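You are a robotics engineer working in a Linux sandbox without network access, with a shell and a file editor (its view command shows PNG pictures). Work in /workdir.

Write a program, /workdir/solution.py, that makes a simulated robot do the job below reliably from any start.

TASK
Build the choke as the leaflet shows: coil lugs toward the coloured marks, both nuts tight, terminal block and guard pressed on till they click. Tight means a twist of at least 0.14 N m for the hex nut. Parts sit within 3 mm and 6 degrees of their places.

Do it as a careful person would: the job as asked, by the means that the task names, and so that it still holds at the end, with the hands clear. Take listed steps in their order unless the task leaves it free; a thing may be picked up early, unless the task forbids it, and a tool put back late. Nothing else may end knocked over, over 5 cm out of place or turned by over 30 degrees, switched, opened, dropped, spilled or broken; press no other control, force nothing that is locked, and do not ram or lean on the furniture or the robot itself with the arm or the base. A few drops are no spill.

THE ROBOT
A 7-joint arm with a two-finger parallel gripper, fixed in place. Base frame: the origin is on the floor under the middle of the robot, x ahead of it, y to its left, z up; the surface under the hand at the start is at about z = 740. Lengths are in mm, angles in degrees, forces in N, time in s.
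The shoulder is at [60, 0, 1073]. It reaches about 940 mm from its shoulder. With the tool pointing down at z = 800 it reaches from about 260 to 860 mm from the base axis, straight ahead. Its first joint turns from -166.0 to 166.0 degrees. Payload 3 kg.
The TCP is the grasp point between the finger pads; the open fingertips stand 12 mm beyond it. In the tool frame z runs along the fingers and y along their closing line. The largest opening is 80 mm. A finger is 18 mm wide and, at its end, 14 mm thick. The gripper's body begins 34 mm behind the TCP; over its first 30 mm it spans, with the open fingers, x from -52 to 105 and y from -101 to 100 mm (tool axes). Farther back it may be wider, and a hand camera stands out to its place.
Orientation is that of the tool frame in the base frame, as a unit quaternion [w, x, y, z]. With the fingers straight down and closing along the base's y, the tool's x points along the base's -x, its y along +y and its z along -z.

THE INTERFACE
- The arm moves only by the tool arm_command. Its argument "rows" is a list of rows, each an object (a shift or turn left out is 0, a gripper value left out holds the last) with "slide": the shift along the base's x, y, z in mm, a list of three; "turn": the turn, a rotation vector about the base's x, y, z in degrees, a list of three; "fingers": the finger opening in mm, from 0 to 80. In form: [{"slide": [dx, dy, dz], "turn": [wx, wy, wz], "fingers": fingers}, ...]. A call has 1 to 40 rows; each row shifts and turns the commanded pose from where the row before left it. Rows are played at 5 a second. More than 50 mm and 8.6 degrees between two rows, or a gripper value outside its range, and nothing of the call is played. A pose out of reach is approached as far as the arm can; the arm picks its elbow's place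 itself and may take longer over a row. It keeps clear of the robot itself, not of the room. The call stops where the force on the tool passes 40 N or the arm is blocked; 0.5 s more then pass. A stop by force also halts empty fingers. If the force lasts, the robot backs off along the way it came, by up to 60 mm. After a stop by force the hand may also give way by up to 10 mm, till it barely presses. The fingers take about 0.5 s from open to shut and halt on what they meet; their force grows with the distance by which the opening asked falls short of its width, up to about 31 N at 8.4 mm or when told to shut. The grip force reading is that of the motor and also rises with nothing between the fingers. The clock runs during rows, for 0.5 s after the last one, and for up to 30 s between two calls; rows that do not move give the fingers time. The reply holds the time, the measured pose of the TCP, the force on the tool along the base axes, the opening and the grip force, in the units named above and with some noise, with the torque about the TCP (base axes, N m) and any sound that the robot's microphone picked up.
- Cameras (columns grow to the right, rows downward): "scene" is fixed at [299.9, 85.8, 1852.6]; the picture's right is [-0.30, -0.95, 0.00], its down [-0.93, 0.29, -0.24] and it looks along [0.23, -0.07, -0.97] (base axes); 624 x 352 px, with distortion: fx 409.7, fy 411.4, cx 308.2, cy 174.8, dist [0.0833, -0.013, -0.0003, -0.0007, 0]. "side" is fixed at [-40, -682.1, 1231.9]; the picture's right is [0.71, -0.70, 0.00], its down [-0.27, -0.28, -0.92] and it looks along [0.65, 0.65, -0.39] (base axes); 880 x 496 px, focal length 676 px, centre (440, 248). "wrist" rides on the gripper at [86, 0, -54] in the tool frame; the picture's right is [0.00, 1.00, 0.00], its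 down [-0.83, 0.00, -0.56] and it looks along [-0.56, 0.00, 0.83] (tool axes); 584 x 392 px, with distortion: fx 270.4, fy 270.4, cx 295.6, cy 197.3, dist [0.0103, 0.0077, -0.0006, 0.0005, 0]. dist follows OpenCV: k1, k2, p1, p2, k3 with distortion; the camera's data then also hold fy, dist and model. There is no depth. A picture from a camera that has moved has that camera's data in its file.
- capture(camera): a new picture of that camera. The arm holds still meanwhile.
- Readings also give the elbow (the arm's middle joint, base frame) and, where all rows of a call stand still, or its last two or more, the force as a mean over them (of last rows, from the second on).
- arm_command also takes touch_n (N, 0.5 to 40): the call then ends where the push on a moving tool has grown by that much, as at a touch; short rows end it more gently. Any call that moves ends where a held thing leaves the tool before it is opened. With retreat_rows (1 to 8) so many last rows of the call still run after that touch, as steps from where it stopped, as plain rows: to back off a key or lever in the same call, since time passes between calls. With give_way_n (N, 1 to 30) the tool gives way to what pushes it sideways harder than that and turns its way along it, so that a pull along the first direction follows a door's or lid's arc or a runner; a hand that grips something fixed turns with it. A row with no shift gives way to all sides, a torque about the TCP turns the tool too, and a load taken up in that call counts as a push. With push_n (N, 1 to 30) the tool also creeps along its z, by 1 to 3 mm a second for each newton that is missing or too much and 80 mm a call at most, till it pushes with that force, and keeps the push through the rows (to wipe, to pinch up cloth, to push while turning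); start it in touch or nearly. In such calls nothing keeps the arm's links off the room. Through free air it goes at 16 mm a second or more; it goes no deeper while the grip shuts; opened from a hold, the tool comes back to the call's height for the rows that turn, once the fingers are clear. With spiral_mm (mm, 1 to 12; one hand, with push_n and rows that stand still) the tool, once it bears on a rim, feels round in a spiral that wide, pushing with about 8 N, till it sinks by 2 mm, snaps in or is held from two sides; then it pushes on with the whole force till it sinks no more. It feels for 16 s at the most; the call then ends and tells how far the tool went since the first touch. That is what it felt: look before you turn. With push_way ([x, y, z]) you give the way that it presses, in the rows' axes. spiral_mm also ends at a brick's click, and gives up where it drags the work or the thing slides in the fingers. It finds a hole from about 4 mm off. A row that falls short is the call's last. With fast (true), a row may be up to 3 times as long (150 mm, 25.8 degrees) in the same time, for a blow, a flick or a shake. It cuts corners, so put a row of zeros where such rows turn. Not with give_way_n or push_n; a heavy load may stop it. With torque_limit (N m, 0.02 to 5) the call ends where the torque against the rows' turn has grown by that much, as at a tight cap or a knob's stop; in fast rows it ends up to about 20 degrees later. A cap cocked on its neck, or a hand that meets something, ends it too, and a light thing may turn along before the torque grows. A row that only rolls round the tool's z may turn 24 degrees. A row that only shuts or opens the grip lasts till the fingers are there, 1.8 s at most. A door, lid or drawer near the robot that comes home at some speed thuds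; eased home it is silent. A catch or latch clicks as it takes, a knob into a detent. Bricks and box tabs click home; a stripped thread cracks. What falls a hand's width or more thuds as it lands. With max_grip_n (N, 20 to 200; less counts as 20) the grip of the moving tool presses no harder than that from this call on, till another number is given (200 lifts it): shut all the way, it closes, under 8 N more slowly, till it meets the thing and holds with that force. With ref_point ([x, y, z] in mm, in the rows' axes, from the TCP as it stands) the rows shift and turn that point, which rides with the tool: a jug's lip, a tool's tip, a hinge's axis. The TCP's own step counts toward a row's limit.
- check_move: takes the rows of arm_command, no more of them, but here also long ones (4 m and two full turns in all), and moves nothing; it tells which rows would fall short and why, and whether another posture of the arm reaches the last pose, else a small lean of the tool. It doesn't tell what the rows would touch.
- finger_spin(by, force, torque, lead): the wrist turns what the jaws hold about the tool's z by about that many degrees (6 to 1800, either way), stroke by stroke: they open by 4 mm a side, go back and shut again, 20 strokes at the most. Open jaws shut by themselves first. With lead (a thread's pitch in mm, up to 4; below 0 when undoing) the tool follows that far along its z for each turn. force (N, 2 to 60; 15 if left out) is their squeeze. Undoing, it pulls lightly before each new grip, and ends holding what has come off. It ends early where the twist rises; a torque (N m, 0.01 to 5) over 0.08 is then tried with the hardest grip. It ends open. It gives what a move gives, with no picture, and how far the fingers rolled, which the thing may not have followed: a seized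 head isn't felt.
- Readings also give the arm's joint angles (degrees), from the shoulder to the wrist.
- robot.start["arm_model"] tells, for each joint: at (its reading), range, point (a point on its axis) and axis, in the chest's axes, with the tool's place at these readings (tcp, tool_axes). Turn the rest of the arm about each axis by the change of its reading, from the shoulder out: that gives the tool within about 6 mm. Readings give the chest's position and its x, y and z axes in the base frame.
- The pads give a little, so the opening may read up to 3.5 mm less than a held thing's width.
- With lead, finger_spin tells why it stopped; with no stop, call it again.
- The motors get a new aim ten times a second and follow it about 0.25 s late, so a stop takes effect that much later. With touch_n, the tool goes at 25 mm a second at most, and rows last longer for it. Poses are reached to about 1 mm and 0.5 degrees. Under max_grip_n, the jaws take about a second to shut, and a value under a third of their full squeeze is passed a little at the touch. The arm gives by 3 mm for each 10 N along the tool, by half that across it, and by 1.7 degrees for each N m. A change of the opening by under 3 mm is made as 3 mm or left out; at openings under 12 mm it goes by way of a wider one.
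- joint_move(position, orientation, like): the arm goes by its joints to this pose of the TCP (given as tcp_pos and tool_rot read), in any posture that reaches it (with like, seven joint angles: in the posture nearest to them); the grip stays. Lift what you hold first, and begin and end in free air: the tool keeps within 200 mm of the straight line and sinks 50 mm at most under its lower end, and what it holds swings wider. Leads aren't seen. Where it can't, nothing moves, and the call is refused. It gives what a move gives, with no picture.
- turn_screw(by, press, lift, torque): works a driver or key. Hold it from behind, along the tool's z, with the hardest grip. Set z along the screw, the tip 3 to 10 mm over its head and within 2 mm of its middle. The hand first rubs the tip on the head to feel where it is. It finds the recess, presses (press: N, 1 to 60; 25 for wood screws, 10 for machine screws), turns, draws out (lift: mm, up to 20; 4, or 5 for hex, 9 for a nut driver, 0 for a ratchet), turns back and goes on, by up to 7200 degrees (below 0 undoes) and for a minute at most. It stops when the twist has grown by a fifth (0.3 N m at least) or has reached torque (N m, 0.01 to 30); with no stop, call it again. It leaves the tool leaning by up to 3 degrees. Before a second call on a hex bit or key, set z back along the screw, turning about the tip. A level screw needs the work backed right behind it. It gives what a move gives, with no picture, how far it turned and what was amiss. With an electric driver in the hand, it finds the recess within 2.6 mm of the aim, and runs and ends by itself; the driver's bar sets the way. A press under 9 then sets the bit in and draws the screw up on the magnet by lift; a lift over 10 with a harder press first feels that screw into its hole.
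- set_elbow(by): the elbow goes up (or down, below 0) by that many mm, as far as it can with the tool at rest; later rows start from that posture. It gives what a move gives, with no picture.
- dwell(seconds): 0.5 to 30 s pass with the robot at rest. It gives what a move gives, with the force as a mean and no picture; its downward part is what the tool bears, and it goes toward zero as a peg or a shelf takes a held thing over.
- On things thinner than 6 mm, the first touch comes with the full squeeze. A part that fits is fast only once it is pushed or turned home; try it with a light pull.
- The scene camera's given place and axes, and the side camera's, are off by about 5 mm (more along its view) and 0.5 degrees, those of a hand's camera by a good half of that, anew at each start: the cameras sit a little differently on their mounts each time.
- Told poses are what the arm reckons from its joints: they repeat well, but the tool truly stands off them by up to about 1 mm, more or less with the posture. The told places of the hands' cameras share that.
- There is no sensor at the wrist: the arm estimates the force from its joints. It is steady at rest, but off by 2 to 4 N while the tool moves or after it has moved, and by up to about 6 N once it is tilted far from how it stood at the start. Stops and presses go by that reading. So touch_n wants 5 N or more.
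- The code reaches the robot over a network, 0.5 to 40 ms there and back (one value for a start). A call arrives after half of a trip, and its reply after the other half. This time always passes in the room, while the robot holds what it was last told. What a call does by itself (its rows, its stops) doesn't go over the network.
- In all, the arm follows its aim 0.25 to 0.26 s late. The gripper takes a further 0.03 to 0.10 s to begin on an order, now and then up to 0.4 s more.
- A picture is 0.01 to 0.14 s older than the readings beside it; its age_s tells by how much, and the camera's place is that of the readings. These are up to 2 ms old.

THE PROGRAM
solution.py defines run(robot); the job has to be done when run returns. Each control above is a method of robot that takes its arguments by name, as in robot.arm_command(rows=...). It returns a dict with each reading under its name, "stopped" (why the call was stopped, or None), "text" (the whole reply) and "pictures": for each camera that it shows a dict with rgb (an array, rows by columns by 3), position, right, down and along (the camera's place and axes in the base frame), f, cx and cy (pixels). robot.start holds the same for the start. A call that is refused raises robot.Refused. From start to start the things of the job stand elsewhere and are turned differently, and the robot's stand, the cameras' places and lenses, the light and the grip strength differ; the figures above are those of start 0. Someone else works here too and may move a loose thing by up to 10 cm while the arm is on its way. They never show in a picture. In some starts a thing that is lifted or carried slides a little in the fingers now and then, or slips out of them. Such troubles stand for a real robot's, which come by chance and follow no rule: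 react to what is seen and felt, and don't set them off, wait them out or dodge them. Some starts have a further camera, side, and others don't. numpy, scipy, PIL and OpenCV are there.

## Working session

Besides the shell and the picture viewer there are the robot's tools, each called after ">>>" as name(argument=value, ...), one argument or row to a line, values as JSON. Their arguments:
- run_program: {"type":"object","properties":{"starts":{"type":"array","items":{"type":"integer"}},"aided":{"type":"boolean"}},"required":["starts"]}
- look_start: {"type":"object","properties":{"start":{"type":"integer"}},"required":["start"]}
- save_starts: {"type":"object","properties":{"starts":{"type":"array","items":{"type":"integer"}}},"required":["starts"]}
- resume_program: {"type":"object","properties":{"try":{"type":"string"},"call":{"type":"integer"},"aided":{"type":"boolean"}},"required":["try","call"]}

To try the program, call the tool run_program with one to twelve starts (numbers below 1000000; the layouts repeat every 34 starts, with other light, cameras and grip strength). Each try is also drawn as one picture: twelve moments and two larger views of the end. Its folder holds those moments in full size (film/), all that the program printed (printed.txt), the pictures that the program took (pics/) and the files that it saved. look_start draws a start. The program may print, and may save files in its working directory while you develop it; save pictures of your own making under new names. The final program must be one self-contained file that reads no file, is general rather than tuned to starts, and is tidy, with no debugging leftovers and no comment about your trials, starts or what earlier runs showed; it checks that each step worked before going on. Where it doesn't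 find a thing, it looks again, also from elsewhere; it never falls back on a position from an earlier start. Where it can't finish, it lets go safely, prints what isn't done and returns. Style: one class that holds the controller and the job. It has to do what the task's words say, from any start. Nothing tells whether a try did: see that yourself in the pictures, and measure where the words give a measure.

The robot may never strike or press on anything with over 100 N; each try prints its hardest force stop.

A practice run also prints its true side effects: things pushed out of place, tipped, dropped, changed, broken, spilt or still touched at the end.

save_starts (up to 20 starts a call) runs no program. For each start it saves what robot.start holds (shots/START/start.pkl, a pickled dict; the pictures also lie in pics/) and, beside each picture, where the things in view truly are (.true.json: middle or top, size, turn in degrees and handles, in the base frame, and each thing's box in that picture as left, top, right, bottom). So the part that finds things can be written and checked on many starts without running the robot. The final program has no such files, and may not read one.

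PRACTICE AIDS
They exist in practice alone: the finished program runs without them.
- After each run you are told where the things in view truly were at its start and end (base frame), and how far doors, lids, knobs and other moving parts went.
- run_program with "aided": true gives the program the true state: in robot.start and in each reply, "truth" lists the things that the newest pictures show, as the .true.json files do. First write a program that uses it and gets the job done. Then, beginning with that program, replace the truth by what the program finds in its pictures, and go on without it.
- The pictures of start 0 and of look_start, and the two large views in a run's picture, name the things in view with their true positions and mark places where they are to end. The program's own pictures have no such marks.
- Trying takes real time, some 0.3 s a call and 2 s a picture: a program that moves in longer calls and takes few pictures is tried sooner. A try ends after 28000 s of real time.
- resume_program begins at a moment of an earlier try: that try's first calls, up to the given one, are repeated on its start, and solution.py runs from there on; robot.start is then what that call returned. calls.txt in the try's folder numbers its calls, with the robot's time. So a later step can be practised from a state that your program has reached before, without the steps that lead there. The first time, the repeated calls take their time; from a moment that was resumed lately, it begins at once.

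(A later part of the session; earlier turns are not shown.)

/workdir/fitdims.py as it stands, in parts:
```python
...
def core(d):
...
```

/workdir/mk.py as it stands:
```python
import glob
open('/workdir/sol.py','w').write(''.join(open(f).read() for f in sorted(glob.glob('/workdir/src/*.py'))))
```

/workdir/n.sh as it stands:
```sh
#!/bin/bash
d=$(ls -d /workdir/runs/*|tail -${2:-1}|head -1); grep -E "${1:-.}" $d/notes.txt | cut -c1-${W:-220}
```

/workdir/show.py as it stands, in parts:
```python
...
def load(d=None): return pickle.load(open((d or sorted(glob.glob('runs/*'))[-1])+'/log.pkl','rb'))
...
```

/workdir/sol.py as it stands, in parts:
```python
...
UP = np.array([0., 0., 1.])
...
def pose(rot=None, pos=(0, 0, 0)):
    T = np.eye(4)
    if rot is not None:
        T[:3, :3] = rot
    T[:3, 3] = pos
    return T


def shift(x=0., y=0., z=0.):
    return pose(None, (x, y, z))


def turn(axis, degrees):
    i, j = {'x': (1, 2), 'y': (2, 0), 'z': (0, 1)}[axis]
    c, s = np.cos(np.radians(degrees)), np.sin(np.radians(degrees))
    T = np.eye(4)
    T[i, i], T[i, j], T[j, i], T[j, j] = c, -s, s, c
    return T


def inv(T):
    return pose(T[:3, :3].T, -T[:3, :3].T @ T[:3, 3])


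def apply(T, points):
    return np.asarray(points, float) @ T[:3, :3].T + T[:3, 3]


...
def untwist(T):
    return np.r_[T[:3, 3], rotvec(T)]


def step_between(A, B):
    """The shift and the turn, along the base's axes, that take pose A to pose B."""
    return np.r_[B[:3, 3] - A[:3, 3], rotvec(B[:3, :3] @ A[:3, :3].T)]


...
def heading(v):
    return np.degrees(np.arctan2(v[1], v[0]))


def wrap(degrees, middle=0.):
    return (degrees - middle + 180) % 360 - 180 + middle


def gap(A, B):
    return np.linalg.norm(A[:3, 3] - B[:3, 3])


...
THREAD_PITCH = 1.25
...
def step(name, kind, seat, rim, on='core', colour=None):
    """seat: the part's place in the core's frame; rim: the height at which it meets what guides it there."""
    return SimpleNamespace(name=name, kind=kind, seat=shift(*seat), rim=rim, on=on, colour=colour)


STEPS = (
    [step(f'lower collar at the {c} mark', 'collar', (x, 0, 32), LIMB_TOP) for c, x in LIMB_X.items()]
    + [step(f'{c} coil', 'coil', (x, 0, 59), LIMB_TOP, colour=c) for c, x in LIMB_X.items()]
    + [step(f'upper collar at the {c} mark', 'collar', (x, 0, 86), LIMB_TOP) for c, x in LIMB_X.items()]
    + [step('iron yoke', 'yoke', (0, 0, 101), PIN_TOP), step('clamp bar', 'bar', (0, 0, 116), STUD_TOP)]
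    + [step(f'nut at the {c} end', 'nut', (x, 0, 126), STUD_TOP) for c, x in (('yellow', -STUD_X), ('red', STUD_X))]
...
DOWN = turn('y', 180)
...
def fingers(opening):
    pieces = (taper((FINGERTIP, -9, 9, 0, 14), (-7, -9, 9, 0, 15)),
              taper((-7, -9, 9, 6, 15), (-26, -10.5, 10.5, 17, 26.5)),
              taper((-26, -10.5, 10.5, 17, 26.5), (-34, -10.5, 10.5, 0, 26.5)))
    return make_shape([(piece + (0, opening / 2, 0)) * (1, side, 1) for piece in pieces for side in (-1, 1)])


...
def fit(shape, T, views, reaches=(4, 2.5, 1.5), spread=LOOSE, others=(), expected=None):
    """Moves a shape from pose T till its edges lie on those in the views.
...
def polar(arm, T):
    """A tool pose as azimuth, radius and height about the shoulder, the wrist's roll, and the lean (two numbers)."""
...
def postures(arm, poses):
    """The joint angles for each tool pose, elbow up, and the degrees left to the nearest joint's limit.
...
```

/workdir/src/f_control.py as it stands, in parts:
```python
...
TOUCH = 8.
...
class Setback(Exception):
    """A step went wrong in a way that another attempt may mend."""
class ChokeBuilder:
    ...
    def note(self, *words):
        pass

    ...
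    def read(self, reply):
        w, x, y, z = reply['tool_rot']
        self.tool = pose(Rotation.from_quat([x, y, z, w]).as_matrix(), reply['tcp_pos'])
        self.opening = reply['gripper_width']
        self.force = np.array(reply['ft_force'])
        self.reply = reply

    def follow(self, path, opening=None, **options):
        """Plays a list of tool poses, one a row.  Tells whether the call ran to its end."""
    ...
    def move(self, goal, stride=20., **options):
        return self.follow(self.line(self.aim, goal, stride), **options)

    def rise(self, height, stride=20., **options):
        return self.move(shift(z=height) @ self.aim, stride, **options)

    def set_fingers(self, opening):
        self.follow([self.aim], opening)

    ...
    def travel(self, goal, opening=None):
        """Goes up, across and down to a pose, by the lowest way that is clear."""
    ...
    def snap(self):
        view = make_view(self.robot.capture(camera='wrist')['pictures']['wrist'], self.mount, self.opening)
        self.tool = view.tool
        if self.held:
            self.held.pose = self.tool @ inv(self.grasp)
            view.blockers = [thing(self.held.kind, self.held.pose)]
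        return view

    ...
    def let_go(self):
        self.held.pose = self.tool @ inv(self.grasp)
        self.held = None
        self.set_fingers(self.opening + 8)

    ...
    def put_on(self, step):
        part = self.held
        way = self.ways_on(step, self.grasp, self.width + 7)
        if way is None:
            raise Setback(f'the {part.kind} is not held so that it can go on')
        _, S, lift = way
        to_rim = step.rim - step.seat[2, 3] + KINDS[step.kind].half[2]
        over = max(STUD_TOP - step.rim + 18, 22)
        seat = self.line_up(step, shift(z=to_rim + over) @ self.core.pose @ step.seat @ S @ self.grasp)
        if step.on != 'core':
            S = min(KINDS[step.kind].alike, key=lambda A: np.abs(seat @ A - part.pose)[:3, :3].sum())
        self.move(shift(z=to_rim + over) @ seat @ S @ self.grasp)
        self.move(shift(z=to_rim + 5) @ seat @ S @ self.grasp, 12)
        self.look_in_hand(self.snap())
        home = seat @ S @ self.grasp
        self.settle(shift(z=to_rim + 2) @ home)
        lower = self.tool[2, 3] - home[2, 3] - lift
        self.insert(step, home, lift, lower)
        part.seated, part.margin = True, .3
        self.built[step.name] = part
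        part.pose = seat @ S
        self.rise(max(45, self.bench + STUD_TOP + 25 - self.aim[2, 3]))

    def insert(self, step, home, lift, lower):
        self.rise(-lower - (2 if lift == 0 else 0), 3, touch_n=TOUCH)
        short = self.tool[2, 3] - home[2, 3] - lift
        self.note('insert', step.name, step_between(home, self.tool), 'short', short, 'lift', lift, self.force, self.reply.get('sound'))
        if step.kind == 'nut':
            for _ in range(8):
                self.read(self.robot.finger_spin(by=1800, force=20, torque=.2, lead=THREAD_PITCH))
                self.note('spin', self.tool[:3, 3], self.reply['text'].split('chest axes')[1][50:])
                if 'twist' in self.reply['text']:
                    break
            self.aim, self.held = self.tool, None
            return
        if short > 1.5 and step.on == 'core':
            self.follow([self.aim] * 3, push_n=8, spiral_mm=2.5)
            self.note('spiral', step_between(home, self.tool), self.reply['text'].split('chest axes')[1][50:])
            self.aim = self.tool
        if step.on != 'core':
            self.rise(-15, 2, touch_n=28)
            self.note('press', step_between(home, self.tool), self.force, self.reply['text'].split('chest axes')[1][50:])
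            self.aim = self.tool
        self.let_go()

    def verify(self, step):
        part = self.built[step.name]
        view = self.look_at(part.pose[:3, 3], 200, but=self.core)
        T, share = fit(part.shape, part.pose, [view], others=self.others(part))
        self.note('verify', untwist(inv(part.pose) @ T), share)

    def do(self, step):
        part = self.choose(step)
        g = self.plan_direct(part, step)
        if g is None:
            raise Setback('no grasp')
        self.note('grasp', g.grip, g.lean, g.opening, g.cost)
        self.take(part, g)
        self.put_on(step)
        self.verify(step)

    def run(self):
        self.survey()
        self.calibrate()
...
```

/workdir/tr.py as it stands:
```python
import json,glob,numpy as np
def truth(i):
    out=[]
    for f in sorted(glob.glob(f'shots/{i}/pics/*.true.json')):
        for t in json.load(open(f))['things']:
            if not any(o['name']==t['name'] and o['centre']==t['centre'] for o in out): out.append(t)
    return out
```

View /workdir/v/a.png

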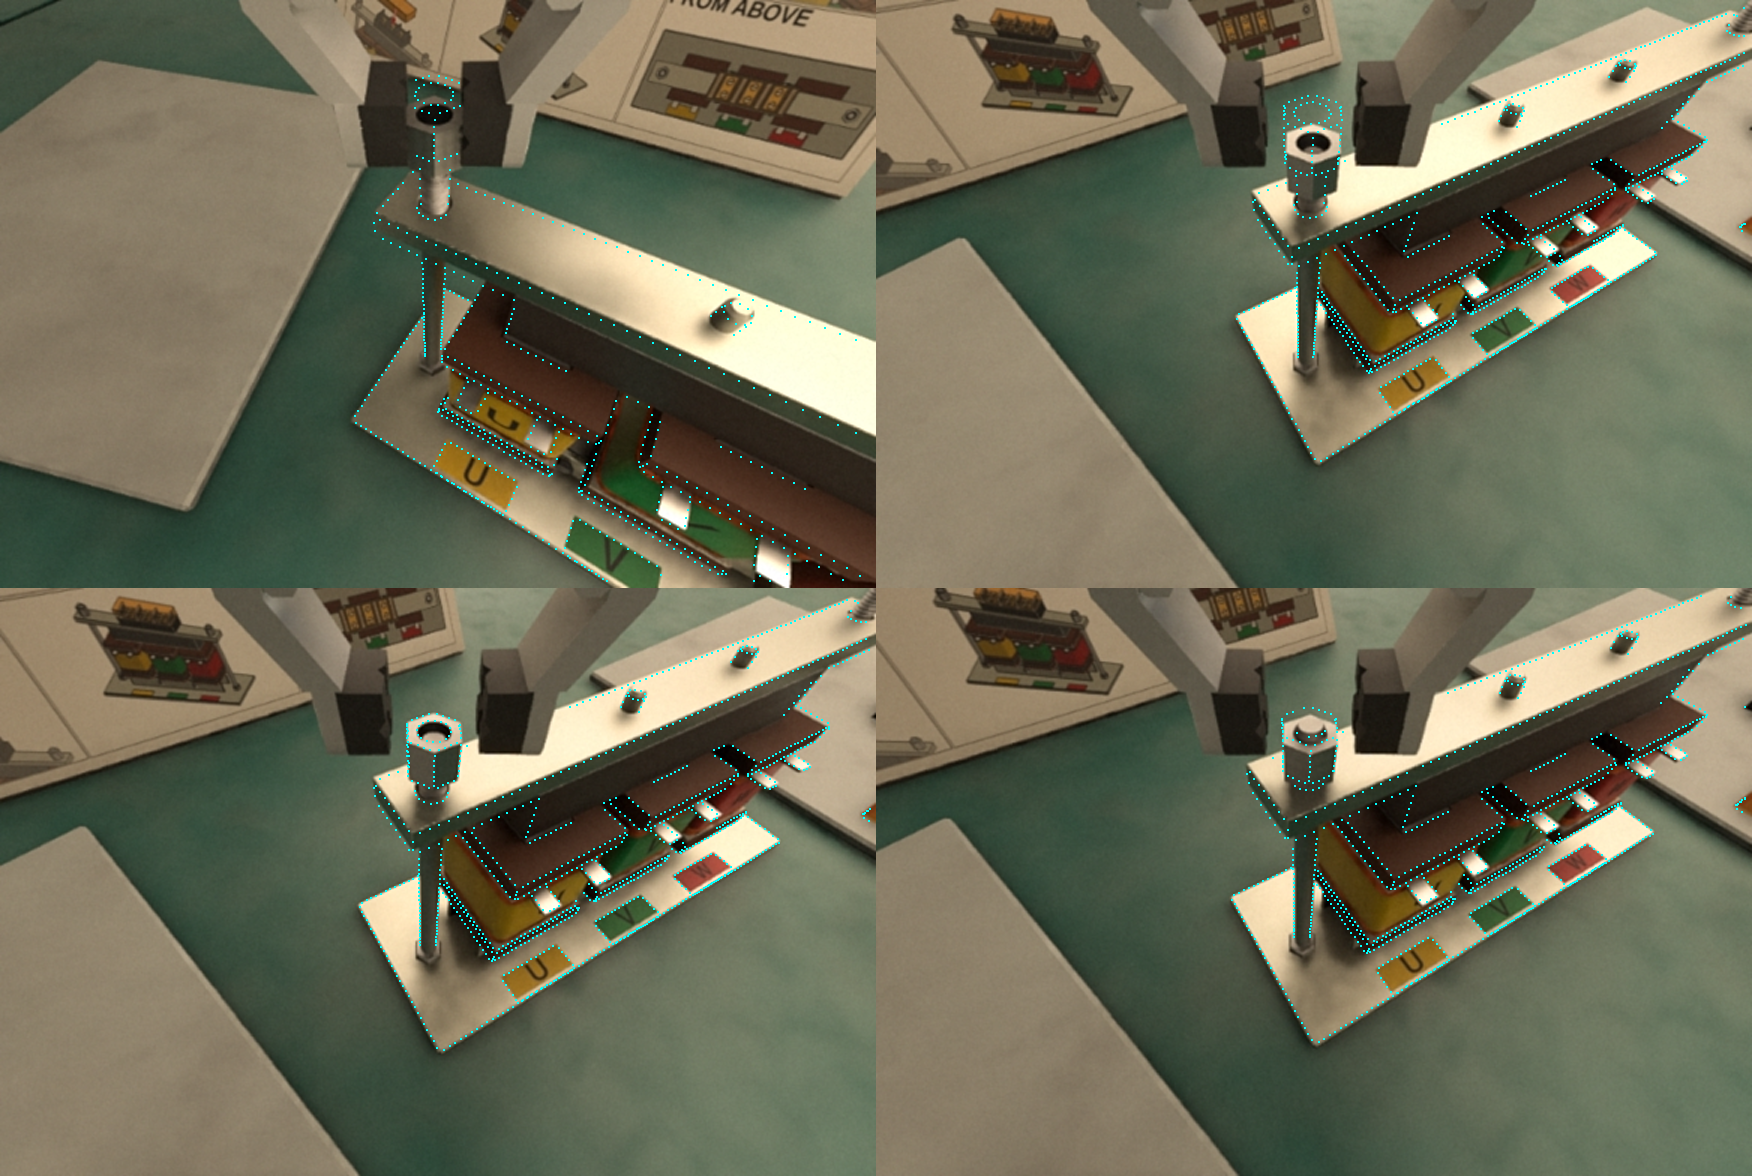

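```bash
cd /workdir
python3 - <<'E'
p='src/f_control.py'; s=open(p).read()
a=s.index("    def insert"); b=s.index("    def verify")
s=s[:a]+'''    def insert(self, step, home, lift, lower):
        if step.kind == 'nut':
            lift = 8.3
            lower -= lift
        self.rise(-lower - (2 if lift == 0 or step.kind == 'nut' else 0), 3, touch_n=TOUCH)
        short = self.tool[2, 3] - home[2, 3] - lift
        self.note('insert', step.name, step_between(home, self.tool), 'short', short, 'lift', lift, self.force, self.reply.get('sound'))
        if short > 2.5 and step.on == 'core':
            self.follow([self.aim] * 3, push_n=8, spiral_mm=2.5)
            self.note('spiral', step_between(home, self.tool), self.reply['text'].split('chest axes')[1][50:])
            self.aim = self.tool
        if step.on != 'core':
            for force in (15, 22, 30):
                self.rise(-15, 2, touch_n=force)
                self.note('press', force, step_between(home, self.tool), self.force, list(self.reply)[12:], self.reply['text'].split('chest axes')[1][50:])
        self.let_go()

    def see_nut(self, step):
        """Measures the nut on its stud, between the open fingers."""
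        nut, view = self.built[step.name], self.snap()
        stud = pose(self.core.pose[:3, :3], (*nut.pose[:2, 3], self.core.pose[2, 3]))
        T, share = max((fit(nut.shape, stud @ shift(z=h) @ turn('z', a), [view], spread=(.7, .7, 10, 1, 1, 30))
                        for h in range(124, 146, 2) for a in (0, 20, 40)), key=lambda found: found[1])
        self.note('nut', untwist(inv(self.core.pose @ step.seat) @ T), share)
        if share < .4:
            raise Setback('the nut is not seen on its stud')
        nut.pose = T
        return T[2, 3] - (self.core.pose @ step.seat)[2, 3]

    def screw(self, step, tight):
        nut = self.built[step.name]
        ways = [pose(self.core.pose[:3, :3], nut.pose[:3, 3]) @ turn('z', a) @ shift(z=8) @ DOWN for a in range(0, 360, 30)]
        if gap(self.tool, nut.pose) > 20:
            T = ways[int(np.argmin(np.abs(postures(self.arm, ways)[0][:, 6] - 45)))]
            self.travel(shift(z=25) @ T, 30)
            self.move(shift(z=8) @ T, 8)
        for _ in range(12):
            height = self.see_nut(step)
            if not tight and height < 1.1:
                return
            turned = wrap(6 * (heading(nut.pose[:3, 0]) - heading(self.tool[:3, 0]))) / 6
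            T = shift(*nut.pose[:3, 3]) @ shift(z=8) @ pose(self.core.pose[:3, :3]) @ turn('z', heading(self.tool[:3, 0]) + turned + 180 - heading(self.core.pose[:3, 0])) @ DOWN
            self.move(T, 3, touch_n=TOUCH)
            by = 900 if tight else np.clip(round((height - .6) / THREAD_PITCH * 6) * 60, 60, 900)
            self.read(self.robot.finger_spin(by=int(by), force=20, torque=.25 if tight else .08, lead=THREAD_PITCH))
            self.aim = self.tool
            self.note('spin', by, step_between(T, self.tool), self.reply['stopped'], self.reply['text'].split('chest axes')[1][50:])
            if 'twist' in self.reply['text']:
                self.see_nut(step)
                return

'''+s[b:]
s=s.replace("""        part.pose = seat @ S
""","""        part.pose = seat @ S
        if step.kind == 'nut':
            nuts = [s for s in STEPS if s.kind == 'nut']
            self.screw(step, step is nuts[1])
            if step is nuts[1]:
                for s in nuts:
                    self.rise(30)
                    self.screw(s, True)
""")
open(p,'w').write(s)
E
python3 mk.py; cp runs/010_start0/solution.py solution.py; sed -i 's/009_start0\/log.pkl/009_start0\/log.pkl/' solution.py
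```

```text
(no output)
```

>>> resume_program(
  try="009_start0",
  call=291,
  aided=true,
)

```text
start 0: the program ran to its end; ended at 1448 s after 170 calls; force stops 0; side effects: none; picture: runs/012_start0/film.png
truly, at the start (base frame, mm): choke core middle [562.0, -36.0, 808.0], turned -95.0 degrees; insulating collar middle [515.0, 238.0, 752.0], turned -23.0 degrees; insulating collar middle [710.0, -7.0, 744.0], turned -35.0 degrees; choke coil middle [573.0, 368.0, 771.0], turned 147.0 degrees; insulating collar middle [531.0, 163.0, 752.0], turned 11.0 degrees; insulating collar middle [409.0, 324.0, 748.0], turned 14.0 degrees; choke coil middle [749.0, 392.0, 767.0], turned -153.0 degrees; insulating collar middle [425.0, 4.0, 744.0], turned -130.0 degrees; insulating collar middle [699.0, 249.0, 752.0], turned 122.0 degrees; choke coil middle [670.0, -123.0, 763.0], turned 159.0 degrees; iron yoke middle [813.0, -345.0, 751.0], turned 120.0 degrees; clamp bar middle [663.0, -335.0, 755.0], turned -91.0 degrees; hex nut middle [604.0, -331.0, 754.0], turned -14.0 degrees; hex nut middle [596.0, -392.0, 754.0], turned 98.0 degrees; terminal block middle [491.0, -350.0, 760.0], turned 3.0 degrees; terminal guard middle [472.0, -260.0, 755.0], turned -91.0 degrees
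truly, at the end (base frame, mm): choke core middle [561.0, -36.0, 808.0], turned -95.0 degrees; insulating collar middle [562.0, -36.0, 772.0], turned -95.0 degrees; insulating collar middle [567.0, 26.0, 826.0], turned -95.0 degrees; choke coil middle [562.0, 26.0, 799.0], turned -95.0 degrees; insulating collar middle [556.0, -98.0, 772.0], turned -94.0 degrees; insulating collar middle [556.0, -98.0, 826.0], turned -95.0 degrees; choke coil middle [557.0, -36.0, 799.0], turned -95.0 degrees; insulating collar middle [566.0, 26.0, 772.0], turned 85.0 degrees; insulating collar middle [562.0, -36.0, 826.0], turned -95.0 degrees; choke coil middle [552.0, -97.0, 799.0], turned -95.0 degrees; iron yoke middle [561.0, -35.0, 842.0], turned -95.0 degrees; clamp bar middle [561.0, -36.0, 860.0], turned -95.0 degrees; hex nut middle [570.0, 69.0, 866.0], turned 60.0 degrees; hex nut middle [552.0, -141.0, 867.0], turned 113.0 degrees; terminal block middle [561.0, -36.0, 873.0], turned -95.0 degrees; terminal guard middle [561.0, -36.0, 882.0], turned -95.0 degrees
```

```bash
cd /workdir; W=420 ./n.sh '.' | grep -v -E 'settle|in hand|look|grasp|grip '
```

```text
445 STEP nut at the yellow end
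466 guide [-0.61 -0.39 -0.4   0.12 -0.01 -0.17] 0.77
476 stop stopped in row 4: the force on the tool changed by as much as was asked; the commanded pose now lies on the row's line, as far along as the tool got [-1.4 -1.4 -0.8] [570.5  70.9 890.7]
476 insert nut at the yellow end [-0.    0.52 17.52  0.19 -0.02 -0.22] short 9.22 lift 8.30 [-1.4 -1.4 -0.8] None
479 stop stopped in row 3: it sank and bears again, or is held from two sides; the commanded pose is now the measured one [ 0.1 -0.8  1.1] [570.9  69.6 882.3]
479 spiral [ 0.4  -0.78  9.12  0.3  -0.05 -0.22] 0]] stopped in row 3: it sank and bears again, or is held from two sides; the commanded pose is now the measured one
480 nut [-0.3  -0.06  8.06 -0.33 -0.49  1.16] 0.65
531 spin 900 [ -0.57   0.14  -2.24   0.43   0.18 179.7 ] None 0]] fingers rolled: 900.0 strokes: 6
531 nut [-0.28 -0.57  5.03  0.88  0.1   2.51] 0.85
594 spin 900 [-0.36  0.21 -3.02 -0.05 -0.46 -0.45] None 0]] fingers rolled: 900.0 strokes: 6
594 nut [-0.23 -1.08  1.96  0.86  0.14  4.13] 0.71
624 spin 420 [  0.16  -0.09  -1.45  -0.11   0.18 -59.96] None 0]] fingers rolled: 420.0 strokes: 4
624 nut [-0.2  -1.32  0.43  0.18 -0.38  4.5 ] 0.74
630 verify [ 0.6  -1.55  2.84  1.5   0.55 -1.93] 0.69
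630 STEP nut at the red end
648 guide [-0.31  0.03  0.07  0.1   0.07  0.13] 0.80
655 stop stopped in row 3: the force on the tool changed by as much as was asked; the commanded pose now lies on the row's line, as far along as the tool got [-1.2 -1.6 -0.4] [ 551.3 -139.5  894.9]
655 insert nut at the red end [-0.29 -0.06 19.01 -0.3  -0.2  -0.  ] short 10.71 lift 8.30 [-1.2 -1.6 -0.4] None
661 stop stopped in row 3: it sank and bears again, or is held from two sides; the commanded pose is now the measured one [-0.8 -1.   0.8] [ 550.3 -138.6  885.3]
661 spiral [-1.29  0.84  9.41 -0.19 -0.23  0.  ] 0.0, 1.0]] stopped in row 3: it sank and bears again, or is held from two sides; the commanded pose is now the measured one
662 nut [-0.13 -0.21  8.25  0.39 -0.02  0.53] 0.85
721 spin 900 [ 0.32  0.3  -3.21 -0.51  0.4  -0.86] None 0]] fingers rolled: 900.0 strokes: 7
721 nut [-0.16 -0.37  5.14  0.76  0.01  0.9 ] 0.88
780 spin 900 [ 0.37  0.45 -4.3  -0.19  0.66 -0.76] None 0]] fingers rolled: 900.0 strokes: 7
780 nut [-0.27 -0.39  2.32  0.81 -0.05  1.38] 0.76
808 spin 900 [  0.08  -0.07  -0.88  -0.14   0.08 -97.91] it turns too hard, or the strokes slip, at about 0.17 N m 0]] fingers rolled: 260.0 strokes: 4 stopped: it turns too hard, or the strokes slip, at about 0.17 N m
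808 nut [-0.36 -0.49  0.45  0.07 -0.31 44.81] 0.68
872 spin 900 [ 0.87 -0.56 -0.21 -0.55  0.35  0.95] None 0]] fingers rolled: 900.0 strokes: 6
872 nut [-0.39 -0.23  1.02 -0.03 -0.64  5.79] 0.66
936 spin 900 [  0.01  -0.16  -0.48  -0.02   0.44 174.57] the twist at the wrist rose to the torque asked for 0]] fingers rolled: 539.0 strokes: 7 stopped: the twist at the wrist rose to the torque asked for
936 nut [-0.34 -0.06  0.83 -0.23 -0.41  1.51] 0.48
943 nut [-0.14 -1.14  1.08  0.44 -0.64  4.17] 0.67
1009 spin 900 [-0.38  0.3   0.13 -0.44 -0.59  0.87] None 0]] fingers rolled: 900.0 strokes: 6
1009 nut [-0.21 -1.35  0.89  0.67  0.34  7.27] 0.67
1079 spin 900 [-0.07  0.21  0.22 -0.23 -0.29  1.91] None 0]] fingers rolled: 900.0 strokes: 7
1079 nut [-0.21 -1.57  0.63  0.33 -0.18  4.37] 0.70
1144 spin 900 [-0.36  0.39 -0.52 -0.21 -0.18  0.34] None 0]] fingers rolled: 900.0 strokes: 6
1144 nut [-0.21 -1.57  0.89  0.62  0.22  6.91] 0.67
1204 spin 900 [  0.05  -0.71  -0.68   0.13   0.12 -69.88] None 0]] fingers rolled: 791.0 strokes: 6
1204 nut [-0.16 -1.88  0.37 -0.21 -0.37  4.91] 0.67
1233 spin 900 [-0.54  0.21 -0.16 -0.2   0.02 -3.73] the twist at the wrist rose to the torque asked for 0]] fingers rolled: 188.0 strokes: 3 stopped: the twist at the wrist rose to the torque asked for
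1233 nut [-0.03 -2.54  0.25 -0.06 -0.33  5.13] 0.75
1237 nut [-0.25 -0.73  1.03  0.2  -0.34  0.44] 0.75
1303 spin 900 [ 0.02 -0.87 -1.79 -0.44 -0.05 -0.72] None 0]] fingers rolled: 900.0 strokes: 6
1303 nut [-0.5  -0.62  0.68  0.14 -0.4  -0.22] 0.65
1359 spin 900 [  -0.31    0.09   -0.44   -0.08    0.6  -150.48] the twist at the wrist rose to the torque asked for 0]] fingers rolled: 377.0 strokes: 7 stopped: the twist at the wrist rose to the torque asked for
1359 nut [-0.38 -0.23  0.72 -0.16  0.23 -1.54] 0.68
1366 verify [-0.03 -1.23  1.76  1.64 -0.92  0.75] 0.86
1366 STEP terminal block
1385 guide [-0.39 -1.22  0.45 -0.02 -0.02  0.12] 0.79
1394 stop stopped in row 4: the force on the tool changed by as much as was asked; the commanded pose now lies on the row's line, as far along as the tool got [-0.4 -1.6  0.4] [561.3 -35.8 874.3]
1394 insert terminal block [ 0.39  0.15  1.8  -0.19  0.13  0.24] short 1.80 lift 0.00 [-0.4 -1.6  0.4] None
1395 stop stopped in row 6: the force on the tool changed by as much as was asked; the commanded pose now lies on the row's line, as far along as the tool got [-0.2 -2.9  2.7] [561.3 -35.8 874.3]
1395 press 15 [ 0.39  0.15  1.8  -0.03  0.12  0.24] [-0.2 -2.9  2.7] ['chest position', 'chest axes', 'stopped in row 6', 'truth', 'pictures'] 0]] stopped in row 6: the force on the tool changed by as much as was asked; the commanded pose now lies on the row's line, as far along as the tool got
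1397 stop stopped in row 6: the force on the tool changed by as much as was asked; the commanded pose now lies on the row's line, as far along as the tool got [-0.3 -2.7  1.3] [560.9 -35.9 873. ]
1397 press 22 [-0.01  0.05  0.5  -0.03 -0.04  0.24] [-0.3 -2.7  1.3] ['chest position', 'chest axes', 'heard', 'stopped in row 6', 'truth', 'pictures'] 0]] heard: snap stopped in row 6: the force on the tool changed by as much as was asked; the commanded pose now lies on the row's line, as far along as the tool got
1399 stop stopped in row 8: the force on the tool changed by as much as was asked; the commanded pose now lies on the row's line, as far along as the tool got [-0.2 -2.5  1.1] [561.  -35.9 873. ]
1399 press 30 [ 0.09  0.05  0.5  -0.03 -0.04  0.24] [-0.2 -2.5  1.1] ['chest position', 'chest axes', 'stopped in row 8', 'truth', 'pictures'] 0]] stopped in row 8: the force on the tool changed by as much as was asked; the commanded pose now lies on the row's line, as far along as the tool got
1406 verify [0.12 0.57 0.59 0.35 0.19 0.24] 0.74
1406 STEP terminal guard
1423 guide [0.05 0.16 0.6  0.14 0.04 0.06] 0.58
1436 insert terminal guard [ 0.29 -0.21  1.2  -0.02 -0.17  0.07] short 1.20 lift 0.00 [-1.5  0.   6.3] None
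1437 stop stopped in row 4: the force on the tool changed by as much as was asked; the commanded pose now lies on the row's line, as far along as the tool got [-0.7 -1.4  1. ] [561.2 -35.8 888.5]
1437 press 15 [ 0.09  0.09  0.1  -0.09 -0.08  0.14] [-0.7 -1.4  1. ] ['chest position', 'chest axes', 'heard', 'stopped in row 4', 'truth', 'pictures'] 0]] heard: snap stopped in row 4: the force on the tool changed by as much as was asked; the commanded pose now lies on the row's line, as far along as the tool got
1439 stop stopped in row 6: the force on the tool changed by as much as was asked; the commanded pose now lies on the row's line, as far along as the tool got [-0.5 -1.1  0.8] [561.2 -35.8 888.5]
1439 press 22 [ 0.09  0.09  0.1  -0.02 -0.17  0.07] [-0.5 -1.1  0.8] ['chest position', 'chest axes', 'stopped in row 6', 'truth', 'pictures'] 0]] stopped in row 6: the force on the tool changed by as much as was asked; the commanded pose now lies on the row's line, as far along as the tool got
1441 stop stopped in row 8: the force on the tool changed by as much as was asked; the commanded pose now lies on the row's line, as far along as the tool got [-4.6 -0.3  2.5] [561.3 -35.8 888.4]
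1441 press 30 [ 0.19  0.09  0.   -0.1  -0.24  0.07] [-4.6 -0.3  2.5] ['chest position', 'chest axes', 'stopped in row 8', 'truth', 'pictures'] 0.0, 1.0]] stopped in row 8: the force on the tool changed by as much as was asked; the commanded pose now lies on the row's line, as far along as the tool got
1448 verify [ 0.04  0.06 -0.54 -0.13  0.01  0.13] 0.83
```

```bash
cd /workdir
python3 - <<'E'
p='src/f_control.py'; s=open(p).read()
a=s.index("    def see_nut"); b=s.index("    def verify")
s=s[:a]+'''    def see_nut(self, step, anew=False):
        """Measures the nut on its stud, between the open fingers.  Gives its height over its seat."""
        nut, view = self.built[step.name], self.snap()
        seat = pose(self.core.pose[:3, :3], (*nut.pose[:2, 3], self.core.pose[2, 3] + step.seat[2, 3]))
        spread = (.7, .7, 10, 1, 1, 30)
        T, share = fit(nut.shape, seat @ shift(z=nut.pose[2, 3] - seat[2, 3])
                       @ turn('z', heading(nut.pose[:3, 0]) - heading(seat[:3, 0])), [view], spread=spread)
        if anew or share < .55:
            T, share = max((fit(nut.shape, seat @ shift(z=h) @ turn('z', a), [view], spread=spread)
                            for h in range(0, 19, 2) for a in (0, 20, 40)), key=lambda found: found[1])
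        self.note('nut', untwist(inv(self.core.pose @ step.seat) @ T), share)
        if share < .35:
            raise Setback('the nut is not seen on its stud')
        nut.pose = T
        return T[2, 3] - seat[2, 3]

    def at_nut(self, nut, roll):
        """The tool's pose round a nut on its stud, for a roll of the wrist."""
        place = nut.pose[:3, 3] + 8 * UP
        return shift(*place) @ turn('z', heading(place - self.arm.points[0]) + roll) @ DOWN

    def roll_to(self, nut, roll, degrees=23., **options):
        now = polar(self.arm, self.aim)[3]
        count = int(abs(roll - now) / degrees) + 1
        return self.follow([self.aim @ turn('z', (now - roll) * k / count) for k in range(1, count + 1)], **options)

    def screw(self, step, tight):
        nut = self.built[step.name]
        first, last = -self.arm.range[6].mean() + np.array([150, -150])
        if gap(self.tool, nut.pose) > 20:
            self.travel(shift(z=25) @ self.at_nut(nut, first - 30), 24)
            self.move(self.at_nut(nut, first - 30), 8)
        height = self.see_nut(step, True)
        for _ in range(14):
            flats = heading(nut.pose[:3, 0]) - heading(nut.pose[:3, 3] - self.arm.points[0])
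            start = first + 6 - (first + 6 - flats) % 60
            self.roll_to(nut, start)
            self.move(self.at_nut(nut, start), 3)
            self.set_fingers(0)
            self.note('grip', start, self.opening, self.force, self.reply['wrist_torque'])
            if height < 1.2 and tight:
                for k in range(1, 60):
                    self.roll_to(nut, start - (k * 5 if k > 12 else k * 5), 6)
                    self.note('  t', k * 5, self.opening, self.force, self.reply['wrist_torque'], self.reply.get('heard'))
                    if self.opening > 13.8: break
                self.set_fingers(24)
                nut.pose = nut.pose @ turn('z', -k * 5)
                height = self.see_nut(step)
                if k < 59: return
                continue
            end = max(last, start - (height - .6) / THREAD_PITCH * 360)
            ran = self.roll_to(nut, end)
            self.note('stroke', ran, start - end, self.opening, self.force, self.reply['wrist_torque'])
            self.set_fingers(24)
            nut.pose = nut.pose @ turn('z', end - start) @ shift(z=(end - start) / 360 * THREAD_PITCH)
            height = self.see_nut(step)
            if not tight and height < 1.1:
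                return

'''+s[b:]
s=s.replace("""            for force in (15, 22, 30):
                self.rise(-15, 2, touch_n=force)
""","""            for force in (30,):
                self.rise(-15, 2, touch_n=force)
""")
open(p,'w').write(s)
E
python3 mk.py; sed -i 's/STEPS\[11:\]/STEPS[11:13]/' solution.py; (for i in 1 2 3; do sleep 40; top -b -n1 | head -12; done > /tmp/top.txt 2>&1 &)
```

```text
(no output)
```

>>> resume_program(
  try="009_start0",
  call=291,
  aided=true,
)

```text
start 0: the program ran to its end; ended at 719 s after 210 calls; force stops 0; side effects: none; picture: runs/013_start0/film.png
truly, at the start (base frame, mm): choke core middle [562.0, -36.0, 808.0], turned -95.0 degrees; insulating collar middle [515.0, 238.0, 752.0], turned -23.0 degrees; insulating collar middle [710.0, -7.0, 744.0], turned -35.0 degrees; choke coil middle [573.0, 368.0, 771.0], turned 147.0 degrees; insulating collar middle [531.0, 163.0, 752.0], turned 11.0 degrees; insulating collar middle [409.0, 324.0, 748.0], turned 14.0 degrees; choke coil middle [749.0, 392.0, 767.0], turned -153.0 degrees; insulating collar middle [425.0, 4.0, 744.0], turned -130.0 degrees; insulating collar middle [699.0, 249.0, 752.0], turned 122.0 degrees; choke coil middle [670.0, -123.0, 763.0], turned 159.0 degrees; iron yoke middle [813.0, -345.0, 751.0], turned 120.0 degrees; clamp bar middle [663.0, -335.0, 755.0], turned -91.0 degrees; hex nut middle [604.0, -331.0, 754.0], turned -14.0 degrees; hex nut middle [596.0, -392.0, 754.0], turned 98.0 degrees; terminal block middle [491.0, -350.0, 760.0], turned 3.0 degrees; terminal guard middle [472.0, -260.0, 755.0], turned -91.0 degrees
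truly, at the end (base frame, mm): choke core middle [562.0, -36.0, 808.0], turned -95.0 degrees; insulating collar middle [563.0, -36.0, 772.0], turned -95.0 degrees; insulating collar middle [568.0, 26.0, 826.0], turned -96.0 degrees; choke coil middle [563.0, 26.0, 799.0], turned -95.0 degrees; insulating collar middle [556.0, -98.0, 772.0], turned -94.0 degrees; insulating collar middle [557.0, -97.0, 826.0], turned -95.0 degrees; choke coil middle [558.0, -36.0, 799.0], turned -96.0 degrees; insulating collar middle [568.0, 26.0, 772.0], turned 84.0 degrees; insulating collar middle [563.0, -36.0, 826.0], turned -95.0 degrees; choke coil middle [553.0, -97.0, 799.0], turned -95.0 degrees; iron yoke middle [562.0, -36.0, 842.0], turned -96.0 degrees; clamp bar middle [563.0, -36.0, 860.0], turned -95.0 degrees; hex nut middle [572.0, 69.0, 867.0], turned -76.0 degrees; hex nut middle [552.0, -141.0, 867.0], turned -93.0 degrees; terminal block middle [491.0, -350.0, 760.0], turned 3.0 degrees; terminal guard middle [472.0, -260.0, 755.0], turned -91.0 degrees
```

```bash
cd /workdir; tail -7 /tmp/top.txt; W=130 ./n.sh '.' | grep -v -E 'settle|in hand|look|grasp' | awk '!/  t /||n++%2==0' | head -150
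```

```text
  PID USER      PR  NI    VIRT    RES    SHR S  %CPU  %MEM     TIME+ COMMAND
    1 root      10 -10   66120  13992  10036 S   0.0   0.3   0:17.46 process_a+
    2 root      20   0       0      0      0 S   0.0   0.0   0:00.00 kthreadd
    3 root      20   0       0      0      0 S   0.0   0.0   0:00.00 pool_work+
    4 root       0 -20       0      0      0 I   0.0   0.0   0:00.00 kworker/R+
    5 root       0 -20       0      0      0 I   0.0   0.0   0:00.00 kworker/R+
445 STEP nut at the yellow end
457 grip 12.60 [0.37 0.02 0.06 0.41 0.08 0.29]
464 guide [-0.12  0.07 -0.04  0.09  0.04  0.12] 0.83
473 stop stopped in row 5: the force on the tool changed by as much as was asked; the commanded pose now lies on the row's line, a
473 insert nut at the yellow end [-0.27  0.31  8.19 -0.19  0.1  -0.11] short -0.11 lift 8.30 [ 0.4 -1.2  1. ] None
474 nut [ 0.   -0.74  8.36  0.58 -0.13  0.61] 0.90
479 grip 197.66 12.60 [-2.4 -0.7  0.4] [0.18, -0.12, -0.1]
483 stroke True 302.66 12.20 [ 2.4 -0.4  1.3] [0.08, 0.13, 0.0]
485 nut [ 0.05 -0.74  7.12 -0.24 -0.48 57.16] 0.84
490 grip 194.23 12.60 [-1.1 -0.7  0.6] [0.11, -0.14, 0.03]
494 stroke True 299.23 12.60 [ 1.6  0.7 -2.8] [-0.07, 0.07, 0.04]
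495 nut [ -0.22  -0.79   5.86  -0.35  -0.59 118.86] 0.82
500 grip 195.89 12.60 [ 0.1 -0.6 -0.7] [0.08, -0.08, -0.01]
504 stroke True 300.89 12.60 [-0.2 -0.3 -2.7] [0.06, -0.09, -0.02]
506 nut [ -0.23  -0.87   5.03  -0.95  -0.1  177.06] 0.86
511 grip 194.09 12.20 [ 0.7 -2.9 -0.1] [0.22, 0.18, 0.09]
515 stroke True 299.09 12.20 [ 1.2 -0.4 -2.2] [0.0, 0.06, -0.01]
517 nut [  -0.25   -0.43    4.12    0.57    0.11 -121.26] 0.83
522 grip 195.78 12.60 [-0.4 -1.   0. ] [0.22, -0.01, 0.08]
525 stroke True 300.78 12.20 [-3.2  1.   0.4] [-0.02, 0.02, 0.03]
526 nut [ -0.1   -0.54   3.07   0.45  -0.25 -61.7 ] 0.81
531 grip 195.35 12.60 [-0.3 -1.5  0. ] [0.18, -0.09, -0.03]
535 stroke True 300.35 12.20 [ 1.5 -2.1 -1.1] [0.22, 0.11, -0.01]
536 nut [-0.35 -0.69  1.98  0.25 -0.59 -1.53] 0.72
541 grip 195.49 12.60 [-0.2 -1.5  0.8] [0.14, 0.01, 0.04]
546 stroke True 300.49 12.20 [ 0.8 -1.6 -2.6] [0.19, 0.03, 0.08]
547 nut [-0.21 -0.64  0.74  0.21 -0.27 58.58] 0.72
553 verify [-1.48 -1.79  3.86 -0.56 -0.7  -1.84] 0.60
553 STEP nut at the red end
564 grip 12.20 [-0.04 -0.19 -0.01 -0.07 -0.39 -0.15]
575 guide [-0.13  0.67 -0.43  0.27 -0.09 -0.01] 0.74
580 stop stopped in row 5: the force on the tool changed by as much as was asked; the commanded pose now lies on the row's line, a
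580 insert nut at the red end [ 0.19 -0.49  9.57 -0.28  0.34 -0.11] short 1.27 lift 8.30 [ 1.  -1.3  1.4] None
581 nut [-0.18  0.57  8.58 -0.26 -0.18  0.11] 0.61
583 grip 160.69 12.60 [-1.1 -1.5  1.1] [-0.02, 0.14, 0.0]
586 stroke True 265.69 12.20 [-1.6  2.4  1.2] [-0.06, -0.03, 0.0]
587 nut [-0.61 -0.2   7.55 -0.28 -0.63 95.23] 0.84
592 grip 195.78 12.60 [ 0.3 -0.9 -0.4] [0.08, 0.14, 0.03]
596 stroke True 300.78 12.20 [ 0.2 -1.8 -1.6] [0.13, -0.13, 0.07]
598 nut [ -0.72  -0.18   6.74  -0.67  -0.24 155.03] 0.77
603 grip 195.56 12.20 [-0.5 -2.8  0.3] [-0.08, 0.03, 0.08]
607 stroke True 300.56 12.20 [ 0.8 -1.1 -1.8] [0.0, 0.03, 0.06]
609 nut [  -0.9    -0.26    5.36    0.6    -0.3  -146.06] 0.81
614 grip 194.46 12.20 [-0.2 -2.9  0.7] [0.07, 0.13, 0.0]
617 stroke True 299.46 12.20 [ 0.9 -3.4 -0.3] [-0.02, 0.09, 0.04]
618 nut [ -0.93  -0.04   4.58   0.46  -0.6  -85.24] 0.78
623 grip 195.27 12.20 [-0.9 -1.4 -1.7] [-0.13, 0.03, 0.01]
626 stroke True 300.27 12.20 [-1.5 -5.6  1.9] [0.1, -0.07, 0.01]
627 nut [ -0.81  -0.19   3.59   0.16  -0.56 -25.47] 0.76
632 grip 195.05 12.20 [ 2.1 -0.8  1.2] [-0.06, 0.16, 0.0]
636 stroke True 300.05 12.20 [ 0.7 -1.2 -2.4] [0.04, -0.03, 0.08]
638 nut [-0.83 -0.27  2.48 -0.09 -0.41 35.05] 0.69
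643 grip 195.57 12.60 [ 1.2 -3.2 -0.6] [0.13, 0.18, 0.05]
647 stroke True 300.57 12.20 [ 0.3 -1.5 -3.4] [0.06, -0.02, 0.01]
649 nut [-0.71 -0.24  1.19 -0.03 -0.35 95.89] 0.63
654 grip 196.42 12.60 [-0.9 -3.8  2.4] [0.1, -0.02, 0.07]
654   t 5 12.60 [ 0.6 -2.1  1.4] [0.02, 0.07, 0.01] None
656   t 15 12.60 [-0.2 -3.7  1.7] [-0.02, 0.1, -0.02] None
657   t 25 12.60 [-1.  -3.7 -0.8] [0.07, 0.15, -0.08] None
658   t 35 12.60 [-2.5 -5.9  1.8] [0.21, -0.11, -0.05] None
660   t 45 12.60 [-1.2 -2.9  1.3] [-0.03, 0.05, 0.02] None
661   t 55 12.60 [-0.7 -3.8  1.9] [0.03, 0.09, -0.02] None
663   t 65 12.60 [-0.9 -3.8  1.2] [-0.15, 0.07, 0.03] None
664   t 75 12.60 [-2.7 -4.1 -0.2] [0.11, -0.12, 0.06] None
666   t 85 12.60 [-0.5 -3.7 -1.1] [0.05, 0.13, 0.06] None
667   t 95 12.20 [-0.7 -3.3  0.7] [0.0, 0.21, -0.03] None
669   t 105 12.60 [-2.4 -5.2  0.8] [0.04, 0.05, 0.04] None
670   t 115 12.60 [-0.5 -4.8  0.9] [0.25, 0.11, 0.24] None
672   t 125 12.60 [ 0.1 -6.  -0.6] [0.21, 0.21, 0.29] None
673   t 135 13.30 [ 0.2 -2.2  0.6] [0.25, 0.06, 0.23] None
674   t 145 14.00 [-0.6  0.1  3. ] [0.02, -0.02, 0.08] None
675 nut [-0.22 -0.23  0.83  0.26  0.14 32.51] 0.71
683 nut [-0.6  -0.18  0.92 -0.33 -0.11 -2.6 ] 0.69
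685 grip 194.40 12.20 [ 0.3 -0.3  0.7] [-0.08, 0.03, -0.01]
687   t 10 12.20 [-1.1 -1.5  0.4] [0.02, -0.01, 0.11] None
688   t 20 12.20 [ 0.7 -1.3  0.4] [0.19, 0.06, 0.1] None
690   t 30 12.20 [ 0.4 -1.3 -0.4] [0.02, 0.02, 0.06] None
691   t 40 12.20 [-0.5 -0.3  1. ] [0.03, -0.08, -0.03] None
693   t 50 12.60 [-0.3  0.2 -0.3] [-0.09, 0.04, 0.06] None
694   t 60 12.60 [-1.8 -4.1 -0.4] [0.17, -0.11, 0.16] None
695   t 70 12.60 [ 0.3 -4.6  1.5] [0.19, -0.08, 0.29] None
697   t 80 13.30 [-5.  -1.7  0.8] [0.11, -0.21, 0.19] None
698   t 90 14.00 [-2.5 -1.7  0.6] [0.15, -0.01, 0.25] None
700 nut [-0.41 -0.17  0.48 -0.01  0.01 48.79] 0.75
704 nut [-0.46 -0.1   0.74 -0.09  0.11 32.88] 0.65
707 grip 193.44 12.20 [-1.7  0.3  0.6] [-0.27, -0.23, 0.04]
708   t 10 13.00 [-0.9 -1.6  0.4] [0.03, -0.09, 0.22] None
710   t 20 13.70 [-1.4 -1.6  0.1] [0.16, -0.11, 0.23] None
712 nut [-0.72  0.1   0.79 -0.24 -0.01 32.26] 0.69
719 verify [-1.49 -2.33  3.46  0.64 -2.27 -1.91] 0.87
```

```bash
cd /workdir
cat > t1.py <<'E'
import tr,pickle,numpy as np,cv2
from sol import *
im=np.full((900,1500,3),255,np.uint8)
col={'collar':(0,60,150),'coil':(0,0,255),'yoke':(0,0,0),'bar':(200,0,0),'nut':(255,0,255),'block':(0,160,0),'guard':(0,160,255),'core':(200,200,0)}
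for i in range(34):
    T=tr.truth(i); st=pickle.load(open(f'shots/{i}/start.pkl','rb'))
    c=[t for t in T if 'core' in t['name']][0]; az=heading(np.array(c['centre'])-(60,0,0))
    a=[wrap(heading(np.array(t['centre'])-(60,0,0))-az) for t in T]
    print(i,len(T),'core az %.0f r %.0f'%(az,np.hypot(c['centre'][0]-60,c['centre'][1])),'start az %.0f'%heading(np.array(st['tcp_pos'])-(60,0,0)),np.round(st['tcp_pos']),'span %.0f %.0f'%(min(a),max(a)),'side' in st['pictures'],[t['name'] for t in T if t['name'].split()[-1] not in col])
    for t in T:
        k=t['name'].split()[-1]
        if k in col:
            p=apply(turn('z',-az),np.array(t['centre'])-(60,0,0)); cv2.circle(im,(int(750-p[1]*.9),int(880-p[0]*.9)),4,col[k],-1)
for r in range(200,1000,100): cv2.circle(im,(750,880),int(r*.9),(180,180,180))
cv2.imwrite('v/a.png',im[:,100:-100])
E
python3 t1.py
```

```text
0 16 core az -4 r 503 start az -1 [ 392.   -6. 1091.] span -35 47 True []
1 16 core az -59 r 505 start az -42 [ 388. -291. 1018.] span -39 55 True []
2 16 core az 45 r 580 start az 54 [ 346.  393. 1105.] span -56 58 True []
3 16 core az 41 r 560 start az 89 [  64.  418. 1035.] span -43 47 True []
4 16 core az 38 r 621 start az 41 [ 390.  288. 1027.] span -43 46 True []
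5 16 core az 51 r 551 start az 57 [ 345.  441. 1084.] span -42 45 True []
6 16 core az -42 r 536 start az -30 [ 441. -224. 1018.] span -48 40 True []
7 16 core az 7 r 562 start az -22 [ 362. -120. 1086.] span -52 42 True []
8 16 core az 48 r 513 start az 56 [ 350.  437. 1044.] span -48 41 True []
9 16 core az 45 r 503 start az 70 [ 242.  498. 1103.] span -38 44 True []
10 16 core az 42 r 566 start az 76 [ 144.  348. 1058.] span -48 51 True []
11 16 core az -36 r 562 start az -41 [ 381. -283. 1011.] span -53 46 True []
12 16 core az 35 r 505 start az 91 [  54.  476. 1054.] span -36 57 True []
13 16 core az 51 r 619 start az 68 [ 223.  413. 1082.] span -44 47 True []
14 16 core az -18 r 380 start az 29 [ 438.  210. 1072.] span -41 60 True []
15 16 core az 51 r 499 start az 76 [ 170.  442. 1055.] span -41 45 True []
16 16 core az 54 r 622 start az 68 [ 260.  492. 1024.] span -46 44 True []
17 16 core az 58 r 513 start az 26 [ 498.  218. 1022.] span -53 44 True []
18 16 core az 45 r 619 start az 49 [ 348.  337. 1096.] span -48 53 True []
19 16 core az -1 r 470 start az 9 [ 444.   63. 1068.] span -41 67 True []
20 16 core az -42 r 443 start az -15 [ 422.  -94. 1102.] span -41 55 True ['kitting board']
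21 16 core az -9 r 432 start az -53 [ 327. -359. 1106.] span -37 56 True []
22 16 core az 38 r 460 start az 1 [ 517.    7. 1014.] span -30 51 True []
23 16 core az -49 r 497 start az -79 [ 143. -422. 1070.] span -31 51 True []
24 16 core az 36 r 483 start az -4 [ 508.  -31. 1105.] span -45 56 True []
25 16 core az 48 r 534 start az 59 [ 260.  329. 1030.] span -39 53 True []
26 16 core az 3 r 535 start az -5 [ 375.  -30. 1069.] span -40 49 True []
27 16 core az 43 r 502 start az 54 [ 323.  361. 1090.] span -38 53 True []
28 16 core az 18 r 515 start az -8 [ 405.  -51. 1022.] span -48 42 True []
29 16 core az 10 r 468 start az 58 [ 341.  444. 1038.] span -51 49 True []
30 16 core az 40 r 505 start az 20 [ 442.  136. 1042.] span -50 52 True []
31 16 core az -0 r 572 start az -7 [ 514.  -57. 1028.] span -41 44 True []
32 16 core az 9 r 436 start az -36 [ 439. -279. 1088.] span -58 53 True []
33 16 core az 34 r 487 start az 70 [ 226.  461. 1082.] span -42 62 True []
```

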